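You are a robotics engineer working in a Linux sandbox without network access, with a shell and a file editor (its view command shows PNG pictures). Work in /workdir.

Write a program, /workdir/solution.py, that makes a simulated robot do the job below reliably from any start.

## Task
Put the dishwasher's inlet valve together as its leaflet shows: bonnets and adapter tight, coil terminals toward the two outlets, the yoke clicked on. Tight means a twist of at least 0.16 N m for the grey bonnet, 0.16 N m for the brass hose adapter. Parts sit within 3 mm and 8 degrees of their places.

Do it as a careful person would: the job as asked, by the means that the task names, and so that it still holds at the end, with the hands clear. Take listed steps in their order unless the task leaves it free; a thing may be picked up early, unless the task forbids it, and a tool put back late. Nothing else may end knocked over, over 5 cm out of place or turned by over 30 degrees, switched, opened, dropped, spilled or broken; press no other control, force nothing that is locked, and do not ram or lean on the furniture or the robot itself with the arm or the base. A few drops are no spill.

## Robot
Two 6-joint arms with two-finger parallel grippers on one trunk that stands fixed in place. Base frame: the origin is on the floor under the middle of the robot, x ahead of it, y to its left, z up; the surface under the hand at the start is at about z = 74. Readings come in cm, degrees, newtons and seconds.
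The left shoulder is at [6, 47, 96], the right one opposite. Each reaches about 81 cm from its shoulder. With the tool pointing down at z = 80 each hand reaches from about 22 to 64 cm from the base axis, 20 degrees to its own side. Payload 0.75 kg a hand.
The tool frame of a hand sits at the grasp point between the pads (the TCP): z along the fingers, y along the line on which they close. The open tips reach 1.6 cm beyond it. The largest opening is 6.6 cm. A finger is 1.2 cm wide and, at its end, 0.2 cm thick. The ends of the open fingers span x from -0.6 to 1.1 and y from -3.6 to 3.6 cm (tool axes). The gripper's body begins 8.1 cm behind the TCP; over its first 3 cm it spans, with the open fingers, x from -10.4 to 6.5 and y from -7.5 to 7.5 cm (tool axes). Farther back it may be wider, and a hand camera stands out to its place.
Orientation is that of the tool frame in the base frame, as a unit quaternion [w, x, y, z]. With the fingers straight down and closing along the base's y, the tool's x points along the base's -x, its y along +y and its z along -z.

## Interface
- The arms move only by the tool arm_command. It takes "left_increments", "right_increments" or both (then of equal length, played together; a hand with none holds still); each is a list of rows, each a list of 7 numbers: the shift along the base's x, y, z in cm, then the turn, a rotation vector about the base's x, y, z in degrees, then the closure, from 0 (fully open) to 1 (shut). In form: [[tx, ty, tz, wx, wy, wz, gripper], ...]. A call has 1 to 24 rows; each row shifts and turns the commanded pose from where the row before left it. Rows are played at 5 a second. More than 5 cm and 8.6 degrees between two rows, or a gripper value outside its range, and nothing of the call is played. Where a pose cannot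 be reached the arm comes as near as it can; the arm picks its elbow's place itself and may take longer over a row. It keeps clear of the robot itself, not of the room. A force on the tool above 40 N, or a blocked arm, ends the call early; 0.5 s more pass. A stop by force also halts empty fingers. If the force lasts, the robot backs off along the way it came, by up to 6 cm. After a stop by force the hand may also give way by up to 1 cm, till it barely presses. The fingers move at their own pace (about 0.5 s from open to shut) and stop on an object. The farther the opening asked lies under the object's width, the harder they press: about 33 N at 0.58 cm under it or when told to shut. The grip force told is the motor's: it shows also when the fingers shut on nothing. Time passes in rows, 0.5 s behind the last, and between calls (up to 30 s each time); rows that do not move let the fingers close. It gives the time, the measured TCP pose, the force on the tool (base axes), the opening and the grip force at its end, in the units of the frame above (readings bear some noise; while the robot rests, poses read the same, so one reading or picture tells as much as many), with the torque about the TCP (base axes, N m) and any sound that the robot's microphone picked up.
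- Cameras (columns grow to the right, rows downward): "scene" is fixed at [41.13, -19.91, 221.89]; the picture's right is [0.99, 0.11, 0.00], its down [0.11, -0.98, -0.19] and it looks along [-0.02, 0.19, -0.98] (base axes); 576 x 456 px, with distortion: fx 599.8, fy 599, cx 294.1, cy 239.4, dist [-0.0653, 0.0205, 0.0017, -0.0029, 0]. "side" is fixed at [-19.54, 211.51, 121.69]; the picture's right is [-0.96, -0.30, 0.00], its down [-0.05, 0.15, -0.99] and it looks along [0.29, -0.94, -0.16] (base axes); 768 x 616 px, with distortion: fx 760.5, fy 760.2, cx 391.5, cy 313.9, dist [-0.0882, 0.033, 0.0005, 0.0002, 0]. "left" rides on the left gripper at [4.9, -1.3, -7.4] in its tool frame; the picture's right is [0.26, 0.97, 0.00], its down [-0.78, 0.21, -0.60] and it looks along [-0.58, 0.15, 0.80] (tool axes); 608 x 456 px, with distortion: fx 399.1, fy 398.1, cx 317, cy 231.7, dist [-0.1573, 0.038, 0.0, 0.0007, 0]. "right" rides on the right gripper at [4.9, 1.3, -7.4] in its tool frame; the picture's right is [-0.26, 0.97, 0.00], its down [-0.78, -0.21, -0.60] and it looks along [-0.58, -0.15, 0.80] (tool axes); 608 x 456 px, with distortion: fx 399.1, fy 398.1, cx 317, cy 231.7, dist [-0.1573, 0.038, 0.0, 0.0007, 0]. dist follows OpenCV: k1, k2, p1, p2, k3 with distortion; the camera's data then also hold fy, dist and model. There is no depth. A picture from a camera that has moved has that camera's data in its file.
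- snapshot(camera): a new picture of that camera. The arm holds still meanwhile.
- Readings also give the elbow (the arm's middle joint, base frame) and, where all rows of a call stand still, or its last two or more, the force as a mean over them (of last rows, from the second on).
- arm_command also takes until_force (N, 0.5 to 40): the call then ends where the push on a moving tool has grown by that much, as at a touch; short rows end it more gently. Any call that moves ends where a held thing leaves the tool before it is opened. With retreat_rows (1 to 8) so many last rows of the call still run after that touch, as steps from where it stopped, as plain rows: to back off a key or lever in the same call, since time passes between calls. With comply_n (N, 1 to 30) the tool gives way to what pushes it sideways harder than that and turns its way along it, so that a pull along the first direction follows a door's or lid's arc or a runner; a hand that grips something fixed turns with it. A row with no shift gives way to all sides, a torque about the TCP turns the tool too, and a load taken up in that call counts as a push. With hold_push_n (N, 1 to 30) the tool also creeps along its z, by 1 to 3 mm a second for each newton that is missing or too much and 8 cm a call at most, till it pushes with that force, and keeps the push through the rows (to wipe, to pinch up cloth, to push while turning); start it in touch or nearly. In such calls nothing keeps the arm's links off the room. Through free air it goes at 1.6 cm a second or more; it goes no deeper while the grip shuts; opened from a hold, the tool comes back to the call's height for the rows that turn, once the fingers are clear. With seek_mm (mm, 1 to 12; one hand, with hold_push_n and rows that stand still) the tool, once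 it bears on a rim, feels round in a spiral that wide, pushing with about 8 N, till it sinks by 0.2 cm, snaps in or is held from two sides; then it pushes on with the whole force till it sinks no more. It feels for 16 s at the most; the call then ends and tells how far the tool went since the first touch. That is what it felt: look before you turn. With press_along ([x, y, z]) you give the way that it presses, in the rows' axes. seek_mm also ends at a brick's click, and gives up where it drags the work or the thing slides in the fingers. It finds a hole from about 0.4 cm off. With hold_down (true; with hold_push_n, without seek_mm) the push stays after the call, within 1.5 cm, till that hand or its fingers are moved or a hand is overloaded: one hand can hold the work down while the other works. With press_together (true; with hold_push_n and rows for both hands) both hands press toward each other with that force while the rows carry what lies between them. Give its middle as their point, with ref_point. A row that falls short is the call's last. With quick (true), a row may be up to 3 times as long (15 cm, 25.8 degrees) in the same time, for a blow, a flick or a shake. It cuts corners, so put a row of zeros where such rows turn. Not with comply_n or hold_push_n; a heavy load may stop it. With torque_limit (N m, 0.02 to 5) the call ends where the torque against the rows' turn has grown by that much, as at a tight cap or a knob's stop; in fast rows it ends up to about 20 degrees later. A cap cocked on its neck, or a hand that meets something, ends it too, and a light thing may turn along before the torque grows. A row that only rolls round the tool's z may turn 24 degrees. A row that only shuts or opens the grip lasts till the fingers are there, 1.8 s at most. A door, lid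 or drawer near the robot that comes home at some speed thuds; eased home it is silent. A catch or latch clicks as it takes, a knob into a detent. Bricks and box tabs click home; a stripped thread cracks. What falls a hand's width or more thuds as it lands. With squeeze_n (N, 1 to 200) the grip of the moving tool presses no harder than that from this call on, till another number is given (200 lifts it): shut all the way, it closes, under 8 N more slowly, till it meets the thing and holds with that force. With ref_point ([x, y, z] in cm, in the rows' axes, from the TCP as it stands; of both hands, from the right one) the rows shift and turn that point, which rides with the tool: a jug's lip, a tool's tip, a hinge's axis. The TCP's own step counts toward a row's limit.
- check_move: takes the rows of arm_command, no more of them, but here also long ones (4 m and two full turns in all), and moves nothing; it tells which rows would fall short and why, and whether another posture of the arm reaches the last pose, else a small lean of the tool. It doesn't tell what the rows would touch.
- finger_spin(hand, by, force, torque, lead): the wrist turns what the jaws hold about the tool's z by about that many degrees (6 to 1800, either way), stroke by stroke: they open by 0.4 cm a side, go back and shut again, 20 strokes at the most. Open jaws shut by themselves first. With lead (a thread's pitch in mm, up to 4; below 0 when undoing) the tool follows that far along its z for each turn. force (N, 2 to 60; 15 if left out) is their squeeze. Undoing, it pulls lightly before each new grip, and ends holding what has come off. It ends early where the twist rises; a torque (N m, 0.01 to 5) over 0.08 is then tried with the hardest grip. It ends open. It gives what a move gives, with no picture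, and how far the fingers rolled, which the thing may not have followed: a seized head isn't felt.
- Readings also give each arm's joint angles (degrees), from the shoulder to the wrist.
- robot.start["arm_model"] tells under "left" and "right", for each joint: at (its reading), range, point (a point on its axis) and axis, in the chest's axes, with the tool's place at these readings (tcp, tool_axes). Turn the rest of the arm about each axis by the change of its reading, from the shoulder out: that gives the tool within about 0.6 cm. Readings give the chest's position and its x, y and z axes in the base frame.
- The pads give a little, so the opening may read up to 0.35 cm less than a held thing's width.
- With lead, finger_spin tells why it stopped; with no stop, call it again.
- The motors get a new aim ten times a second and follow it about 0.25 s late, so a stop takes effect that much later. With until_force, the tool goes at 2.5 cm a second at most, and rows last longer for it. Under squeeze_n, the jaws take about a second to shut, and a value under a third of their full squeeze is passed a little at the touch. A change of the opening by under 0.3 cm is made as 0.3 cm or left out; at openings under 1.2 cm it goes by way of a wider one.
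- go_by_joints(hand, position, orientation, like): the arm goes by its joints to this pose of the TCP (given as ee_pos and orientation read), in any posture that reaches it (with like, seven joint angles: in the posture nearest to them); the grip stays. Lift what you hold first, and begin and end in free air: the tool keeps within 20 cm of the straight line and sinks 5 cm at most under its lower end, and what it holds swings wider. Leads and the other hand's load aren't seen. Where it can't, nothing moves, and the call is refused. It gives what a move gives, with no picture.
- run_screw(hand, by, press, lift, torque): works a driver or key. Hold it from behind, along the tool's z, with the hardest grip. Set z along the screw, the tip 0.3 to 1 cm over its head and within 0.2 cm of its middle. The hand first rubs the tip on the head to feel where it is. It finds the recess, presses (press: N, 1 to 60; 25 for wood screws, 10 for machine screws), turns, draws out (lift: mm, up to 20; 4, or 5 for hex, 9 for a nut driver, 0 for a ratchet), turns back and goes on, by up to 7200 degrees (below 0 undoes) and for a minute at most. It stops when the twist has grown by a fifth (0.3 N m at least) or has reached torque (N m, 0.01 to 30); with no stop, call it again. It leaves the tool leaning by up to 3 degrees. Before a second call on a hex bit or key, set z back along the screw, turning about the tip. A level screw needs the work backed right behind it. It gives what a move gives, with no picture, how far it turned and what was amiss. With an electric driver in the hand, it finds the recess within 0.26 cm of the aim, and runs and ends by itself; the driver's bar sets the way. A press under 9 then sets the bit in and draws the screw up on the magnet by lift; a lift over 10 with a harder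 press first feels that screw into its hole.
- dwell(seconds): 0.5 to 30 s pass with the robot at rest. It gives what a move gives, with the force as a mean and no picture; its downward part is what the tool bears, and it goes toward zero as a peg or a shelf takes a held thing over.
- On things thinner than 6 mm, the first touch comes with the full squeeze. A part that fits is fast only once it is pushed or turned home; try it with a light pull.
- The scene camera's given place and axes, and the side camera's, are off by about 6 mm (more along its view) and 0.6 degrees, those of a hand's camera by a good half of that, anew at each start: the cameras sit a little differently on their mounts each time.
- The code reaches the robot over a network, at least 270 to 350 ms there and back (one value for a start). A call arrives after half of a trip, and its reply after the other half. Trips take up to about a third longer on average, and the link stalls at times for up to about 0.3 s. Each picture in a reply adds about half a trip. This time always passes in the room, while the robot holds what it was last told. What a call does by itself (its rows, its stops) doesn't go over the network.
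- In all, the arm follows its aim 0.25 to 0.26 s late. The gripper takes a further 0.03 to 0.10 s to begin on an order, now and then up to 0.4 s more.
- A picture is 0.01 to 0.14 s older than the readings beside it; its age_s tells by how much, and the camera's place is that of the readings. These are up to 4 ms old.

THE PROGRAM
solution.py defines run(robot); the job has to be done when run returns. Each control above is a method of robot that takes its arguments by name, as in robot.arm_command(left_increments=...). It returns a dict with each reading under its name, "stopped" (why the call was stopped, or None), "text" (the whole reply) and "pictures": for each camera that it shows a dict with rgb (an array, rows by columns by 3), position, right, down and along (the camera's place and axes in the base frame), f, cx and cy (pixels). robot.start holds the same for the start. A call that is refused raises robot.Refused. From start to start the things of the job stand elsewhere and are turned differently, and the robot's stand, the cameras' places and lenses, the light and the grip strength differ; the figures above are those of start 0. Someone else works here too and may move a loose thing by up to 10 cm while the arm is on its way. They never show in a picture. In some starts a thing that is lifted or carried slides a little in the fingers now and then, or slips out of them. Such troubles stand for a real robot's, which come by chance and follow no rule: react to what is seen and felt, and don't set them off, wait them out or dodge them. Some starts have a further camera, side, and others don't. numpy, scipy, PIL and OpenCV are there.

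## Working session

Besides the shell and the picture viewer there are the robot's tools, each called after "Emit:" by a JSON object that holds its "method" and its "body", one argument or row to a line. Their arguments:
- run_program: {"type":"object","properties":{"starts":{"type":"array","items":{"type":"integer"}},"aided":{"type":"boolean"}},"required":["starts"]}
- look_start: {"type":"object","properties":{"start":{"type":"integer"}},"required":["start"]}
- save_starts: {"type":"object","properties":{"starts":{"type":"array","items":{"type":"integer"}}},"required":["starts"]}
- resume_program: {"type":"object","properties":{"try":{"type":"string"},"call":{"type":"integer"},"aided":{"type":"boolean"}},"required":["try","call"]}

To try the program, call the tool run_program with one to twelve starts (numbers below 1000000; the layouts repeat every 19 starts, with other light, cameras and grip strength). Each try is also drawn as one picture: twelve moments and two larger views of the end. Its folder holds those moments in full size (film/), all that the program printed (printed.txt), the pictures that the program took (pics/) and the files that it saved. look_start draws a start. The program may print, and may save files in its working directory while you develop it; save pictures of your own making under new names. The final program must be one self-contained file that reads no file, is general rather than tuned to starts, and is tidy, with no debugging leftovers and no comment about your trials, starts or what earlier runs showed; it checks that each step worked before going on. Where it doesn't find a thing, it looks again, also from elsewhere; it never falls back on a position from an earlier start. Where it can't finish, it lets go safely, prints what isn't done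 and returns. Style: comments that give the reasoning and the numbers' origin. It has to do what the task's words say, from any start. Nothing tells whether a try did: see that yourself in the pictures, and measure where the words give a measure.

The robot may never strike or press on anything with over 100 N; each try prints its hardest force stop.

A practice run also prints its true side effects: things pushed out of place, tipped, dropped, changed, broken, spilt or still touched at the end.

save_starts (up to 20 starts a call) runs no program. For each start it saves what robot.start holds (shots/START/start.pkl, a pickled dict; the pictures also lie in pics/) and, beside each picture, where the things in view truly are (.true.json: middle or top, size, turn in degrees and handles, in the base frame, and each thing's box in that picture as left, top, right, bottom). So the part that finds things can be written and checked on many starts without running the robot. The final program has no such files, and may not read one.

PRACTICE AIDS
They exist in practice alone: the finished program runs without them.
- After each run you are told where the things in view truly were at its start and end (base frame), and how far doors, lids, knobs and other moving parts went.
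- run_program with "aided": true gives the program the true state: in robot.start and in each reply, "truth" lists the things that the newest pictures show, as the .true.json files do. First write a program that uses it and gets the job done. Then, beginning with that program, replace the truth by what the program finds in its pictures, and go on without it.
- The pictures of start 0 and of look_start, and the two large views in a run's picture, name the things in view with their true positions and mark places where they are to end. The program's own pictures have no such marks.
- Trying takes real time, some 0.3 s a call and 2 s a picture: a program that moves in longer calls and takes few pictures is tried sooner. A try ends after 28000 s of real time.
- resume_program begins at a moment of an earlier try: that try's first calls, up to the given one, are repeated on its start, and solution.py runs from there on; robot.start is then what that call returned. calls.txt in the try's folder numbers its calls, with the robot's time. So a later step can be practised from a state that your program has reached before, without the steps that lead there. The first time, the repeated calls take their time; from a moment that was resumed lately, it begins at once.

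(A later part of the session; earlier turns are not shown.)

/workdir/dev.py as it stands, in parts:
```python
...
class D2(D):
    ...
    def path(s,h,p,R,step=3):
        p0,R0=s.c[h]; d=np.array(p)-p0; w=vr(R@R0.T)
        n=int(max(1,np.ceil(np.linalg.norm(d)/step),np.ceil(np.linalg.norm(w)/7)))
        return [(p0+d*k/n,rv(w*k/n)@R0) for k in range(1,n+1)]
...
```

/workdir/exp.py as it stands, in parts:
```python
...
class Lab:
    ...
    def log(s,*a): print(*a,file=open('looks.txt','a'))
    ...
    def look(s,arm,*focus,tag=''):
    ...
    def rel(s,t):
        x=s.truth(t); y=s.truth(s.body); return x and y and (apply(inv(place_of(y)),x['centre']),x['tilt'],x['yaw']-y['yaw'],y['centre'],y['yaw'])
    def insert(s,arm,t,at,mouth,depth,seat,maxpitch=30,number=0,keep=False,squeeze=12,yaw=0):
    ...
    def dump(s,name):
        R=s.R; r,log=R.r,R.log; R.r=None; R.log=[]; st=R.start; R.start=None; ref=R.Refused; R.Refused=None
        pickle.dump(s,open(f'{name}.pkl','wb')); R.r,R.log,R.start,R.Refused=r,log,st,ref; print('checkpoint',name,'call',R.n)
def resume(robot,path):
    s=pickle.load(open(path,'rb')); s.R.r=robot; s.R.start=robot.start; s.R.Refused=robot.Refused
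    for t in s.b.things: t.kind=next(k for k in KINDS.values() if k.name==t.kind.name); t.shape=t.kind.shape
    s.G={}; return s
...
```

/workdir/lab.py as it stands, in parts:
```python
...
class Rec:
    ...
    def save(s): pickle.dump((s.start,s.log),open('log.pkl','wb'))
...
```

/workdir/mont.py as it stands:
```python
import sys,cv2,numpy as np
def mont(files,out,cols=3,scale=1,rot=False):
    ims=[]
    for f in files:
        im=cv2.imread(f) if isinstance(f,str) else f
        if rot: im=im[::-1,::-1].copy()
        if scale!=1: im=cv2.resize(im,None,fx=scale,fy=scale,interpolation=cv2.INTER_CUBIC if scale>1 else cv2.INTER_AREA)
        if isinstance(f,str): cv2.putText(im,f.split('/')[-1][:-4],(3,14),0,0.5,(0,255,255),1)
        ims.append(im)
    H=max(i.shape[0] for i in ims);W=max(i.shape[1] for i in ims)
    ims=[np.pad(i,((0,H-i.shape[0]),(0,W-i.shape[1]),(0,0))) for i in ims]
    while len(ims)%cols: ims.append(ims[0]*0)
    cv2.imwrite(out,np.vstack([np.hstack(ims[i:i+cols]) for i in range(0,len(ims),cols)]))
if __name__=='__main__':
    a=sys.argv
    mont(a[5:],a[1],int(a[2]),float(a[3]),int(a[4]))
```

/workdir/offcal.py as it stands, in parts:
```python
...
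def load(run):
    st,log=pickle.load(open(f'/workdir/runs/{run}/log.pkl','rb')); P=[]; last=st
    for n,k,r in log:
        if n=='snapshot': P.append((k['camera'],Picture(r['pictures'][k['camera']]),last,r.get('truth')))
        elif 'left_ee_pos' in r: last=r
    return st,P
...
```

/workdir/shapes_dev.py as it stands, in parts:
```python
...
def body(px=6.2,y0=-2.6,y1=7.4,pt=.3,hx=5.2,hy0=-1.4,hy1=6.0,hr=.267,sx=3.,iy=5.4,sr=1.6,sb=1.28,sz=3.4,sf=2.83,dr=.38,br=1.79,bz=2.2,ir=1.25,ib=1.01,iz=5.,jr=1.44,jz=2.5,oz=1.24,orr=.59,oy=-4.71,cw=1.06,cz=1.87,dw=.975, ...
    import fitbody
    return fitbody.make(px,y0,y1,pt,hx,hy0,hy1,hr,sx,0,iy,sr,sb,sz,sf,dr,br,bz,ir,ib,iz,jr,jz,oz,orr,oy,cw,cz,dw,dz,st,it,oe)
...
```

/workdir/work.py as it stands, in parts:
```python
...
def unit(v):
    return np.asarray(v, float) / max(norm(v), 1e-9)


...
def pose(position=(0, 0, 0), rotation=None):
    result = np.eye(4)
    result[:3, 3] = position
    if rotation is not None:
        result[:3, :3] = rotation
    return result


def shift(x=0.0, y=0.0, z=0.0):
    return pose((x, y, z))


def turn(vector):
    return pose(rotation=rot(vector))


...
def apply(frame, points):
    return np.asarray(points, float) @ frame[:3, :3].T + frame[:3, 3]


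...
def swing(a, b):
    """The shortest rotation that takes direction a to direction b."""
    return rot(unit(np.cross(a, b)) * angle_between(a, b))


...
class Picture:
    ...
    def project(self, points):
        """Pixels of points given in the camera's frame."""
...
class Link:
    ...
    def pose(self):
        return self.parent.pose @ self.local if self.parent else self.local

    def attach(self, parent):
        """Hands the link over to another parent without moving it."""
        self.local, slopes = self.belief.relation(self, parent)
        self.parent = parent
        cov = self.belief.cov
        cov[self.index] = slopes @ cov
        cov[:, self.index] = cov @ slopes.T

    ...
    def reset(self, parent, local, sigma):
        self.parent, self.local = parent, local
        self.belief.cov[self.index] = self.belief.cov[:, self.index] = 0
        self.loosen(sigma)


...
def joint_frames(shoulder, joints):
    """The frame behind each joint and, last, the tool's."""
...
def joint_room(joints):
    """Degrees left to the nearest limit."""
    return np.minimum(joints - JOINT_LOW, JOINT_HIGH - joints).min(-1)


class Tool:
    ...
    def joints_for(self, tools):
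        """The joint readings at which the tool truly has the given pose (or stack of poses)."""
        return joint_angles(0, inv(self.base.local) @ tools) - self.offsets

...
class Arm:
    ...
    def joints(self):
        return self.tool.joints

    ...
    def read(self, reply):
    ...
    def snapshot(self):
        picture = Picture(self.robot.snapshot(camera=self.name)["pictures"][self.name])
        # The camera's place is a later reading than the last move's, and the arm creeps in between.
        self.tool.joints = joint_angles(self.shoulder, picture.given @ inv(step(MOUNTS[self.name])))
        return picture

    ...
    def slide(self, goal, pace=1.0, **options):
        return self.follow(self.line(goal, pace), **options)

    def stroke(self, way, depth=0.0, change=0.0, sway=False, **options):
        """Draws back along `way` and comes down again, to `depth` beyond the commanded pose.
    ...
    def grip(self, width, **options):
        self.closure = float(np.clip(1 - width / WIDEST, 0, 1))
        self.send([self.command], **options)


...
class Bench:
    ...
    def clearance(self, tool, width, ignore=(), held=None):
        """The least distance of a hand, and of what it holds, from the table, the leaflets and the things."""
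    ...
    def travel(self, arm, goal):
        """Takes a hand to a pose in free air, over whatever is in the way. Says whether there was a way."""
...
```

```bash
cd /workdir
cat >> exp.py <<'EOF'
def roll(s,arm,by,per=8,pre=0,**k):
    n=int(np.ceil(abs(by)/per)); ax=joint_frames(arm.shoulder,arm.joints)[-1][:3,2]; q0=arm.joints[5]
    arm.read(s.R.arm_command(**{arm.name+'_increments':[[0]*6+[arm.closure]]*pre+[[0,0,0,*(ax*by/n),arm.closure]]*n},**k))
    if k: arm.command=arm.joints.copy()
    else: arm.command=arm.command+np.eye(6)[5]*by
    r=arm.reply; return f'{arm.joints[5]-q0:.0f} q{arm.joints[5]:.0f} p{arm.pose[:3,3]} Fz{arm.force[2]} Tz{arm.torque[2]} {r["stopped"] or ""} '+' '.join(l for l in r['text'].split('\n') if not l.startswith(('left_','right_','chest','t:','stopped')))
def short(s,arm,t):
    arm.snapshot(); r=s.rel(t); return f'z{r[0][2]:.1f} t{r[1]} y{r[2]%360:.0f} body{r[3][:2]} {r[4]}' if r else ''
EOF
cat > solution.py <<'EOF'
import sys; sys.path.insert(0,'/workdir')
from exp import *
def run(robot):
    s=resume(robot,'/workdir/runs/016_start0/c2.pkl'); a=s.b.arms['left']; t=a.held
    try:
        for k in range(2):
            a.grip(4.4); print('open',a.pose[:3,3],a.force[2]); print(roll(s,a,-150-a.joints[5],20)); a.grip(0,squeeze_n=200); print('shut',a.pose[:3,3],a.width,a.reply['left_grip_force'])
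            for i in range(6):
                print(roll(s,a,50,5,3,hold_push_n=10,torque_limit=.3),short(s,a,t))
                if a.reply['stopped']: break
    finally: s.R.save()
EOF
```

```text
(no output)
```

Emit:
{"method": "resume_program", "body": {
  "try": "016_start0",
  "call": 219,
  "aided": true
}}

```text
start 0: the program ran to its end; ended at 645 s after 30 calls; force stops 0; side effects: inlet valve is still touched; hose adapter is still touched; picture: runs/018_start0/film.png
truly, at the start (base frame, cm): inlet valve body middle [40.6, 12.3, 76.5], turned -89.0 degrees; red diaphragm middle [31.3, 17.3, 74.8], turned 175.0 degrees; steel plunger middle [28.5, 31.7, 76.0], turned 86.0 degrees; blue coil middle [35.7, -5.3, 75.5], turned -98.0 degrees; red diaphragm middle [24.3, 15.8, 74.8], turned 96.0 degrees; steel plunger middle [29.3, -5.3, 76.0], turned 122.0 degrees; orange coil middle [44.0, 23.2, 75.5], turned -178.0 degrees; green flow restrictor middle [50.4, 14.1, 74.6], turned -44.0 degrees; yellow strainer middle [53.4, 3.7, 75.0], turned 19.0 degrees; grey bonnet middle [55.0, 20.3, 75.7], turned -84.0 degrees; grey bonnet middle [50.5, 29.5, 75.7], turned 150.0 degrees; black yoke middle [44.6, -14.8, 75.0], turned -29.0 degrees; brass hose adapter middle [28.1, 4.6, 75.9], turned 35.0 degrees; plunger block middle [37.5, 28.8, 74.8], turned -95.0 degrees; brown starter box inner wall middle [36.1, -26.8, 74.1], turned to 0.0 degrees (shut 90.0, open 0.0); brown starter box wall top middle [36.1, -29.3, 74.1], turned to -0.0 degrees (shut 90.0, open 0.0)
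truly, at the end (base frame, cm): inlet valve body middle [40.9, 12.3, 76.5], turned -90.0 degrees; red diaphragm middle [39.6, 15.3, 77.6], turned 180.0 degrees; steel plunger middle [39.6, 15.3, 79.6], turned 74.0 degrees; blue coil middle [35.7, -5.3, 75.5], turned -98.0 degrees; red diaphragm middle [39.6, 9.3, 77.6], turned 105.0 degrees; steel plunger middle [39.6, 9.3, 79.6], turned 137.0 degrees; orange coil middle [44.0, 23.2, 75.5], turned -178.0 degrees; grey bonnet middle [55.0, 20.3, 75.7], turned -84.0 degrees; grey bonnet middle [50.5, 29.5, 75.7], turned 150.0 degrees; black yoke middle [44.6, -14.8, 75.0], turned -29.0 degrees; brass hose adapter middle [44.9, 12.3, 80.3], turned -176.0 degrees; plunger block middle [37.5, 28.8, 74.8], turned -95.0 degrees; valve leaflet middle [71.5, 10.8, 87.3], turned -98.0 degrees; brown starter box back wall middle [36.1, -50.8, 74.1], turned to -0.0 degrees (shut 90.0, open 0.0); brown starter box right back ear middle [24.7, -50.7, 74.1], turned to 0.0 degrees (shut 90.0, open 0.0); brown starter box middle [36.1, -41.3, 74.1], turned -180.0 degrees
truly, parts that move: brown starter box inner wall turns from 90 (shut) to 0 (open) degrees: 0 at the start, 0 to 0 on the way, 0 at the end; brown starter box wall top turns from 90 (shut) to 0 (open) degrees: -0 at the start, -0 to -0 on the way, -0 at the end; brown starter box back wall turns from 90 (shut) to 0 (open) degrees: -0 at the start, -0 to -0 on the way, -0 at the end; brown starter box right back ear turns from 90 (shut) to 0 (open) degrees: 0 at the start, 0 to 0 on the way, 0 at the end
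open [44.63 12.36 81.  ] 1.7
-154 q-150 p[44.41 12.73 80.63] Fz1.3 Tz-0.1  left joints allow a turn about the tool's z of: [320.0, -20.0]
shut [44.42 12.71 80.68] 3.3 32.9
50 q-100 p[45.14 12.35 80.6 ] Fz10.9 Tz0.07  left joints allow a turn about the tool's z of: [270.0, -70.0] z6.6 t0 y87 body[40.7, 12.0] -91.0
50 q-50 p[45.3  12.06 80.53] Fz9.1 Tz0.11  left joints allow a turn about the tool's z of: [220.0, -120.0] z6.6 t0 y37 body[40.7, 12.0] -91.0
49 q-1 p[45.13 11.77 80.51] Fz12.3 Tz0.15  left joints allow a turn about the tool's z of: [170.0, -170.0] z6.6 t0 y347 body[40.6, 12.1] -91.0
49 q48 p[44.72 11.62 80.43] Fz12.2 Tz0.16  left joints allow a turn about the tool's z of: [120.0, -220.0] z6.5 t0 y296 body[40.6, 12.2] -91.0
49 q97 p[44.47 11.77 80.37] Fz12.9 Tz0.21  left joints allow a turn about the tool's z of: [70.0, -270.0] z6.5 t0 y245 body[40.7, 12.2] -91.0
50 q148 p[44.69 11.99 80.27] Fz13.7 Tz0.04  left joints allow a turn about the tool's z of: [20.0, -320.0] z6.5 t0 y195 body[41.0, 12.1] -92.0
open [44.68 11.99 80.28] -0.7
-297 q-149 p[44.38 12.74 79.05] Fz1.4 Tz-0.08  left joints allow a turn about the tool's z of: [320.0, -20.0]
shut [44.42 12.73 79.04] 3.09 33.0
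50 q-100 p[44.62 12.41 78.47] Fz11.9 Tz0.1  left joints allow a turn about the tool's z of: [270.0, -70.0] z6.5 t0 y160 body[40.6, 12.4] -88.0
51 q-49 p[44.64 12.41 78.39] Fz10.8 Tz0.1  left joints allow a turn about the tool's z of: [220.0, -120.0] z6.4 t0 y112 body[40.7, 12.3] -89.0
50 q1 p[44.83 12.41 78.32] Fz11.3 Tz0.14  left joints allow a turn about the tool's z of: [170.0, -170.0] z6.4 t0 y62 body[40.8, 12.3] -89.0
50 q51 p[44.93 12.41 78.29] Fz12.0 Tz0.14  left joints allow a turn about the tool's z of: [120.0, -220.0] z6.4 t0 y13 body[40.8, 12.2] -89.0
51 q101 p[45.04 12.35 78.24] Fz13.5 Tz0.06  left joints allow a turn about the tool's z of: [70.0, -270.0] z6.4 t0 y322 body[40.8, 12.2] -89.0
49 q150 p[45.13 12.22 78.16] Fz11.9 Tz0.15  left joints allow a turn about the tool's z of: [20.0, -320.0] z6.3 t0 y274 body[40.9, 12.3] -90.0
```

```bash
cd /workdir; cat >> exp.py <<'EOF'
def anchor(s,arm,T):
    q=arm.tool.joints_for(T); C=joint_frames(arm.shoulder,q)[-1]; x,y,z,w=Rotation.from_matrix(C[:3,:3]).as_quat()
    arm.read(s.R.go_by_joints(hand=arm.name,position=list(C[:3,3]),orientation=[w,x,y,z])); arm.command=q; arm.bias[:]=0; return arm.joints-q
def regrip(s,arm,t,at,zgrip,clear,w):
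    """zgrip: fingertip height in part; clear: tips height for aiming"""
    arm.grip(w); 
    if arm.held: t.attach(s.body); arm.held=None
    arm.slide(shift(z=3.5)@arm.pose,1)
    z=t.local[2,3]; t.reset(s.body,shift(*at,z),[.03,.03,.3,1,1,0])
    T=min((s.body.pose@shift(*at,z+clear+TIP)@turn(a*Z)@DOWN for a in range(0,360,3)),key=lambda T:abs(arm.tool.joints_for(T)[5]+155))
    s.b.travel(arm,shift(z=2)@T); s.look(arm,s.body,t); 
    T=pose(apply(s.body.pose,(*at,t.local[2,3]+clear+TIP)),T[:3,:3]); n=arm.aim(T,Z,.05); arm.stroke(Z,clear-zgrip); arm.grip(0,squeeze_n=200)
    t.attach(arm.tool); arm.held=t; print('regrip',n,'%.2f'%z,(arm.pose-T)[:3,3]+Z*(clear-zgrip),arm.width)
EOF
sed -i "s/for l in r\['text'\].split('\\\\n') if not l.startswith(('left_','right_','chest','t:','stopped')))/for l in r['text'].split('\\\\n') if not l.startswith(('left','right','chest','t:','stopped')))/" exp.py
cat > solution.py <<'EOF'
import sys; sys.path.insert(0,'/workdir')
from exp import *
def run(robot):
    s=resume(robot,'/workdir/runs/016_start0/c2.pkl'); a=s.b.arms['left']; t=a.held; stops=0
    try:
        for k in range(5):
            regrip(s,a,t,INLET,.8,2.6,4.8)
            for i in range(4):
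                print(roll(s,a,76,4,3,hold_push_n=12,torque_limit=.3),short(s,a,t))
                if a.reply['stopped']: stops+=1; break
            if stops: break
        s.dump('c3')
        for lim in (.3,.3,.5,.8): print(lim,roll(s,a,20,1,3,hold_push_n=15,torque_limit=lim),short(s,a,t))
    finally: s.R.save()
EOF
```

```text
(no output)
```

Emit:
{"method": "resume_program", "body": {
  "try": "016_start0",
  "call": 219,
  "aided": true
}}

```text
start 0: the program ran to its end; ended at 879 s after 100 calls; force stops 0; side effects: hose adapter is still touched; picture: runs/019_start0/film.png
truly, at the start (base frame, cm): inlet valve body middle [40.6, 12.3, 76.5], turned -89.0 degrees; red diaphragm middle [31.3, 17.3, 74.8], turned 175.0 degrees; steel plunger middle [28.5, 31.7, 76.0], turned 86.0 degrees; blue coil middle [35.7, -5.3, 75.5], turned -98.0 degrees; red diaphragm middle [24.3, 15.8, 74.8], turned 96.0 degrees; steel plunger middle [29.3, -5.3, 76.0], turned 122.0 degrees; orange coil middle [44.0, 23.2, 75.5], turned -178.0 degrees; green flow restrictor middle [50.4, 14.1, 74.6], turned -44.0 degrees; yellow strainer middle [53.4, 3.7, 75.0], turned 19.0 degrees; grey bonnet middle [55.0, 20.3, 75.7], turned -84.0 degrees; grey bonnet middle [50.5, 29.5, 75.7], turned 150.0 degrees; black yoke middle [44.6, -14.8, 75.0], turned -29.0 degrees; brass hose adapter middle [28.1, 4.6, 75.9], turned 35.0 degrees; plunger block middle [37.5, 28.8, 74.8], turned -95.0 degrees; brown starter box inner wall middle [36.1, -26.8, 74.1], turned to 0.0 degrees (shut 90.0, open 0.0); brown starter box wall top middle [36.1, -29.3, 74.1], turned to -0.0 degrees (shut 90.0, open 0.0)
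truly, at the end (base frame, cm): inlet valve body middle [46.5, 14.9, 76.5], turned 179.0 degrees; red diaphragm middle [49.5, 16.2, 77.6], turned 90.0 degrees; steel plunger middle [49.4, 16.2, 79.6], turned -15.0 degrees; blue coil middle [35.7, -5.3, 75.5], turned -98.0 degrees; red diaphragm middle [43.5, 16.3, 77.6], turned 14.0 degrees; steel plunger middle [43.4, 16.3, 79.6], turned 45.0 degrees; orange coil middle [44.2, 24.0, 75.5], turned -179.0 degrees; grey bonnet middle [55.0, 20.3, 75.7], turned -84.0 degrees; grey bonnet middle [50.5, 29.5, 75.7], turned 150.0 degrees; black yoke middle [44.6, -14.8, 75.0], turned -29.0 degrees; brass hose adapter middle [46.4, 10.8, 79.9], turned -45.0 degrees; plunger block middle [37.5, 28.8, 74.8], turned -95.0 degrees; valve leaflet middle [71.5, 10.8, 87.3], turned -98.0 degrees; brown starter box back wall middle [36.1, -50.8, 74.1], turned to -0.0 degrees (shut 90.0, open 0.0); brown starter box right back ear middle [24.7, -50.7, 74.1], turned to 0.0 degrees (shut 90.0, open 0.0); brown starter box middle [36.1, -41.3, 74.1], turned -180.0 degrees
truly, parts that move: brown starter box inner wall turns from 90 (shut) to 0 (open) degrees: 0 at the start, 0 to 0 on the way, 0 at the end; brown starter box wall top turns from 90 (shut) to 0 (open) degrees: -0 at the start, -0 to -0 on the way, -0 at the end; brown starter box back wall turns from 90 (shut) to 0 (open) degrees: -0 at the start, -0 to -0 on the way, -0 at the end; brown starter box right back ear turns from 90 (shut) to 0 (open) degrees: 0 at the start, 0 to 0 on the way, 0 at the end
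regrip 1 4.73 [-0.09  0.14 -0.11] 3.25
76 q-80 p[44.91 12.28 81.  ] Fz13.0 Tz0.12   z6.6 t0 y57 body[40.7, 12.2] -90.0
75 q-4 p[44.92 12.07 80.92] Fz12.8 Tz0.13   z6.6 t0 y340 body[40.7, 12.2] -90.0
75 q71 p[44.73 12.   80.82] Fz14.9 Tz0.12   z6.5 t0 y263 body[40.7, 12.2] -90.0
76 q147 p[44.67 12.14 80.71] Fz15.0 Tz0.14   z6.5 t0 y186 body[40.7, 12.1] -90.0
regrip 1 4.36 [-0.11  0.11 -0.14] 3.22
76 q-80 p[45.08 11.99 80.82] Fz13.0 Tz0.13   z6.5 t0 y115 body[40.9, 12.0] -91.0
76 q-3 p[45.1  11.87 80.77] Fz15.6 Tz0.17   z6.4 t0 y39 body[40.9, 12.0] -91.0
76 q73 p[45.   11.83 80.68] Fz13.3 Tz0.11   z6.4 t0 y323 body[40.9, 12.0] -91.0
76 q149 p[44.97 11.9  80.6 ] Fz13.5 Tz0.1   z6.3 t0 y247 body[41.0, 12.0] -91.0
regrip 1 3.32 [ 0.02  0.   -0.  ] 3.22
76 q-78 p[45.33 11.72 80.81] Fz13.2 Tz0.12   z6.3 t0 y174 body[41.2, 11.8] -92.0
76 q-3 p[45.36 11.65 80.72] Fz14.0 Tz0.13   z6.3 t0 y98 body[41.2, 11.8] -92.0
76 q73 p[45.31 11.63 80.64] Fz15.1 Tz0.18   z6.2 t0 y23 body[41.2, 11.8] -92.0
76 q149 p[45.29 11.65 80.56] Fz11.9 Tz0.18   z6.2 t0 y306 body[41.2, 11.8] -92.0
regrip 1 3.03 [-0.03  0.04 -0.15] 3.26
76 q-80 p[45.73 11.37 80.45] Fz13.0 Tz0.13   z6.2 t0 y237 body[41.5, 11.5] -94.0
76 q-4 p[45.71 11.25 80.38] Fz13.3 Tz0.14   z6.1 t0 y162 body[41.5, 11.5] -94.0
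75 q71 p[45.63 11.22 80.25] Fz12.1 Tz0.1   z6.1 t0 y86 body[41.6, 11.5] -94.0
75 q146 p[45.58 11.27 80.13] Fz13.8 Tz0.14   z6.0 t0 y11 body[41.6, 11.5] -94.0
regrip 4 2.80 [0.01 0.01 0.04] 3.22
76 q-79 p[45.92 11.18 80.56] Fz15.6 Tz0.1   z6.0 t0 y296 body[41.8, 11.4] -94.0
76 q-3 p[45.96 11.07 80.53] Fz14.8 Tz0.11   z6.0 t0 y221 body[41.8, 11.4] -94.0
75 q72 p[45.89 11.02 80.43] Fz12.4 Tz0.35   z5.9 t0 y146 body[41.8, 11.4] -94.0
75 q147 p[46.11 10.88 80.31] Fz13.1 Tz0.48   z5.9 t0 y135 body[44.4, 14.5] -155.0
checkpoint c3 call 311
0.3 20 q168 p[46.4  10.78 80.17] Fz16.1 Tz0.47   z5.9 t0 y135 body[45.9, 14.8] -174.0
0.3 6 q174 p[46.42 10.86 80.13] Fz17.4 Tz0.49   z5.9 t0 y135 body[46.4, 14.9] 180.0
0.5 -0 q174 p[46.42 10.86 80.13] Fz16.2 Tz0.42   z5.9 t0 y135 body[46.4, 14.9] 180.0
0.8 0 q174 p[46.42 10.86 80.13] Fz15.6 Tz0.55   z5.9 t0 y135 body[46.5, 14.9] 180.0
```

```bash
cd /workdir
cat > solution.py <<'EOF'
import sys; sys.path.insert(0,'/workdir')
from exp import *
def run(robot):
    s=Lab(robot,('right','left')); b=s.b; a=b.arms['left']; r=b.arms['right']; out=[]
    print(anchor(s,a,shift(z=3)@a.pose)); print(s.R.log[-1][2]['t']-s.R.log[-2][2]['t'])
    b.travel(a,pose((30,40,100))@DOWN)
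    for roll_ in (0,90,180,-90):
        b.travel(r,pose((36,-12,94))@turn(Z*roll_)@DOWN)
        for hz,d in ((103,32),(88,26)):
            c=np.array([36,-12,104.]); eye=np.array([33,-12+d,hz+8.]); best=None
            for sp in range(0,360,10):
                R=swing(Z,unit(c-eye))@rot(Z*sp); T=pose(eye,R)@inv(a.camera.local); room=joint_room(a.tool.joints_for(T))
                if b.clearance(T,6.6)>3 and (best is None or room>best[0]): best=(room,T)
            if not b.travel(a,best[1]): print('no',best[0]); continue
            pic=a.snapshot(); out.append((pic,inv(a.camera.pose)@r.pose))
    pickle.dump(out,open('o.pkl','wb'))
EOF
```

```text
(no output)
```

Emit:
{"method": "run_program", "body": {
  "starts": [0],
  "aided": true
}}

```text
start 0: the program crashed; ended at 92 s after 35 calls; force stops 0; side effects: none; picture: runs/020_start0/film.png
truly, at the start (base frame, cm): inlet valve body middle [40.6, 12.3, 76.5], turned -89.0 degrees; red diaphragm middle [31.3, 17.3, 74.8], turned 175.0 degrees; steel plunger middle [28.5, 31.7, 76.0], turned 86.0 degrees; blue coil middle [35.7, -5.3, 75.5], turned -98.0 degrees; red diaphragm middle [24.3, 15.8, 74.8], turned 96.0 degrees; steel plunger middle [29.3, -5.3, 76.0], turned 122.0 degrees; orange coil middle [44.0, 23.2, 75.5], turned -178.0 degrees; green flow restrictor middle [50.4, 14.1, 74.6], turned -44.0 degrees; yellow strainer middle [53.4, 3.7, 75.0], turned 19.0 degrees; grey bonnet middle [55.0, 20.3, 75.7], turned -84.0 degrees; grey bonnet middle [50.5, 29.5, 75.7], turned 150.0 degrees; black yoke middle [44.6, -14.8, 75.0], turned -29.0 degrees; brass hose adapter middle [28.1, 4.6, 75.9], turned 35.0 degrees; plunger block middle [37.5, 28.8, 74.8], turned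 -95.0 degrees; brown starter box inner wall middle [36.1, -26.8, 74.1], turned to 0.0 degrees (shut 90.0, open 0.0); brown starter box wall top middle [36.1, -29.3, 74.1], turned to -0.0 degrees (shut 90.0, open 0.0)
truly, at the end (base frame, cm): inlet valve body middle [40.6, 12.3, 76.5], turned -89.0 degrees; red diaphragm middle [31.3, 17.3, 74.8], turned 175.0 degrees; steel plunger middle [28.5, 31.7, 76.0], turned 86.0 degrees; blue coil middle [35.7, -5.3, 75.5], turned -98.0 degrees; steel plunger middle [29.3, -5.3, 76.0], turned 122.0 degrees; orange coil middle [44.0, 23.2, 75.5], turned -178.0 degrees; green flow restrictor middle [50.4, 14.1, 74.6], turned -44.0 degrees; yellow strainer middle [53.4, 3.7, 75.0], turned 19.0 degrees; grey bonnet middle [55.0, 20.3, 75.7], turned -84.0 degrees; grey bonnet middle [50.5, 29.5, 75.7], turned 150.0 degrees; black yoke middle [44.6, -14.8, 75.0], turned -29.0 degrees; brass hose adapter middle [28.1, 4.6, 75.9], turned 35.0 degrees; plunger block middle [37.5, 28.8, 74.8], turned -95.0 degrees; brown starter box back wall middle [36.1, -50.8, 74.1], turned to -0.0 degrees (shut 90.0, open 0.0); brown starter box right back ear middle [24.7, -50.7, 74.1], turned to 0.0 degrees (shut 90.0, open 0.0); brown starter box middle [36.1, -41.3, 74.1], turned -180.0 degrees
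truly, parts that move: brown starter box inner wall turns from 90 (shut) to 0 (open) degrees: 0 at the start, 0 to 0 on the way, 0 at the end; brown starter box wall top turns from 90 (shut) to 0 (open) degrees: -0 at the start, -0 to -0 on the way, -0 at the end; brown starter box front wall turns from 90 (shut) to 0 (open) degrees: -0 at the start, -0 to -0 on the way, -0 at the end; brown starter box back wall turns from 90 (shut) to 0 (open) degrees: -0 at the start, -0 to -0 on the way, -0 at the end; brown starter box right back ear turns from 90 (shut) to 0 (open) degrees: 0 at the start, 0 to 0 on the way, 0 at the end
fingers 0.99 0.86 0.85 0.85 0.82 0.85 0.83 0.80 
fingers 0.94 0.88 0.85 0.86 0.86 0.87 0.82 
[ 0.02  1.74  0.96 -0.1  -0.32 -0.16]
Traceback (most recent call last):
  File "solution.py", line 5, in run
    print(anchor(s,a,shift(z=3)@a.pose)); print(s.R.log[-1][2]['t']-s.R.log[-2][2]['t'])
                                                                    ~~~~~~~~~~~~~~^^^^^
KeyError: 't'
```

```bash
cd /workdir; sed -i "s/; print(s.R.log\[-1\]\[2\]\['t'\]-s.R.log\[-2\]\[2\]\['t'\])//" solution.py
```

```text
(no output)
```

Emit:
{"method": "run_program", "body": {
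  "starts": [0],
  "aided": true
}}

```text
start 0: the program ran to its end; ended at 155 s after 58 calls; force stops 0; side effects: none; picture: runs/021_start0/film.png
truly, at the start (base frame, cm): inlet valve body middle [40.6, 12.3, 76.5], turned -89.0 degrees; red diaphragm middle [31.3, 17.3, 74.8], turned 175.0 degrees; steel plunger middle [28.5, 31.7, 76.0], turned 86.0 degrees; blue coil middle [35.7, -5.3, 75.5], turned -98.0 degrees; red diaphragm middle [24.3, 15.8, 74.8], turned 96.0 degrees; steel plunger middle [29.3, -5.3, 76.0], turned 122.0 degrees; orange coil middle [44.0, 23.2, 75.5], turned -178.0 degrees; green flow restrictor middle [50.4, 14.1, 74.6], turned -44.0 degrees; yellow strainer middle [53.4, 3.7, 75.0], turned 19.0 degrees; grey bonnet middle [55.0, 20.3, 75.7], turned -84.0 degrees; grey bonnet middle [50.5, 29.5, 75.7], turned 150.0 degrees; black yoke middle [44.6, -14.8, 75.0], turned -29.0 degrees; brass hose adapter middle [28.1, 4.6, 75.9], turned 35.0 degrees; plunger block middle [37.5, 28.8, 74.8], turned -95.0 degrees; brown starter box inner wall middle [36.1, -26.8, 74.1], turned to 0.0 degrees (shut 90.0, open 0.0); brown starter box wall top middle [36.1, -29.3, 74.1], turned to -0.0 degrees (shut 90.0, open 0.0)
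truly, at the end (base frame, cm): inlet valve body middle [40.6, 12.3, 76.5], turned -89.0 degrees; red diaphragm middle [31.3, 17.3, 74.8], turned 175.0 degrees; steel plunger middle [28.5, 31.7, 76.0], turned 86.0 degrees; blue coil middle [35.7, -5.3, 75.5], turned -98.0 degrees; red diaphragm middle [24.3, 15.8, 74.8], turned 96.0 degrees; steel plunger middle [29.3, -5.3, 76.0], turned 122.0 degrees; orange coil middle [44.0, 23.2, 75.5], turned -178.0 degrees; green flow restrictor middle [50.4, 14.1, 74.6], turned -44.0 degrees; yellow strainer middle [53.4, 3.7, 75.0], turned 19.0 degrees; grey bonnet middle [55.0, 20.3, 75.7], turned -84.0 degrees; grey bonnet middle [50.5, 29.5, 75.7], turned 150.0 degrees; black yoke middle [44.6, -14.8, 75.0], turned -29.0 degrees; brass hose adapter middle [28.1, 4.6, 75.9], turned 35.0 degrees; brown starter box inner wall middle [36.1, -26.8, 74.1], turned to 0.0 degrees (shut 90.0, open 0.0); brown starter box wall top middle [36.1, -29.3, 74.1], turned to -0.0 degrees (shut 90.0, open 0.0); brown starter box front wall middle [36.1, -31.9, 74.1], turned to -0.0 degrees (shut 90.0, open 0.0)
truly, parts that move: brown starter box inner wall turns from 90 (shut) to 0 (open) degrees: 0 at the start, 0 to 0 on the way, 0 at the end; brown starter box wall top turns from 90 (shut) to 0 (open) degrees: -0 at the start, -0 to -0 on the way, -0 at the end; brown starter box front wall turns from 90 (shut) to 0 (open) degrees: -0 at the start, -0 to -0 on the way, -0 at the end; brown starter box back wall turns from 90 (shut) to 0 (open) degrees: -0 at the start, -0 to -0 on the way, -0 at the end; brown starter box right back ear turns from 90 (shut) to 0 (open) degrees: 0 at the start, 0 to 0 on the way, 0 at the end
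fingers 0.99 0.86 0.85 0.86 0.83 0.84 0.83 0.79 
fingers 0.94 0.88 0.84 0.86 0.84 0.86 0.81 
[-0.    1.96  0.66 -0.16  0.17 -0.32]
```

```bash
cd /workdir; cat > t.py <<'EOF'
from exp import *
from mont import mont
o=pickle.load(open('runs/021_start0/o.pkl','rb')); ims=[]
for pic,pl in o:
    im=(255*(pic.rgb[:,:,::-1]/255.)**.55).astype(np.uint8).copy()
    def L(a,b,c):
        P=pic.project(apply(pl,np.linspace(a,b,12))); cv2.polylines(im,[P.astype(np.int32)],False,c,1,cv2.LINE_AA)
    for z in (-8.1,-11.1):
        C=[(-10.4,-7.5,z),(6.5,-7.5,z),(6.5,7.5,z),(-10.4,7.5,z)]
        for i in range(4): L(C[i-1],C[i],(0,255,255) if z>-9 else (255,0,255))
    L((0,0,0),(3,0,0),(0,0,255));L((0,0,0),(0,3,0),(0,255,0));L((0,0,0),(0,0,-20),(255,0,0))
    ims.append(im)
mont(ims,'v/a.png',3)
EOF
python3 t.py
```

```text
(no output)
```

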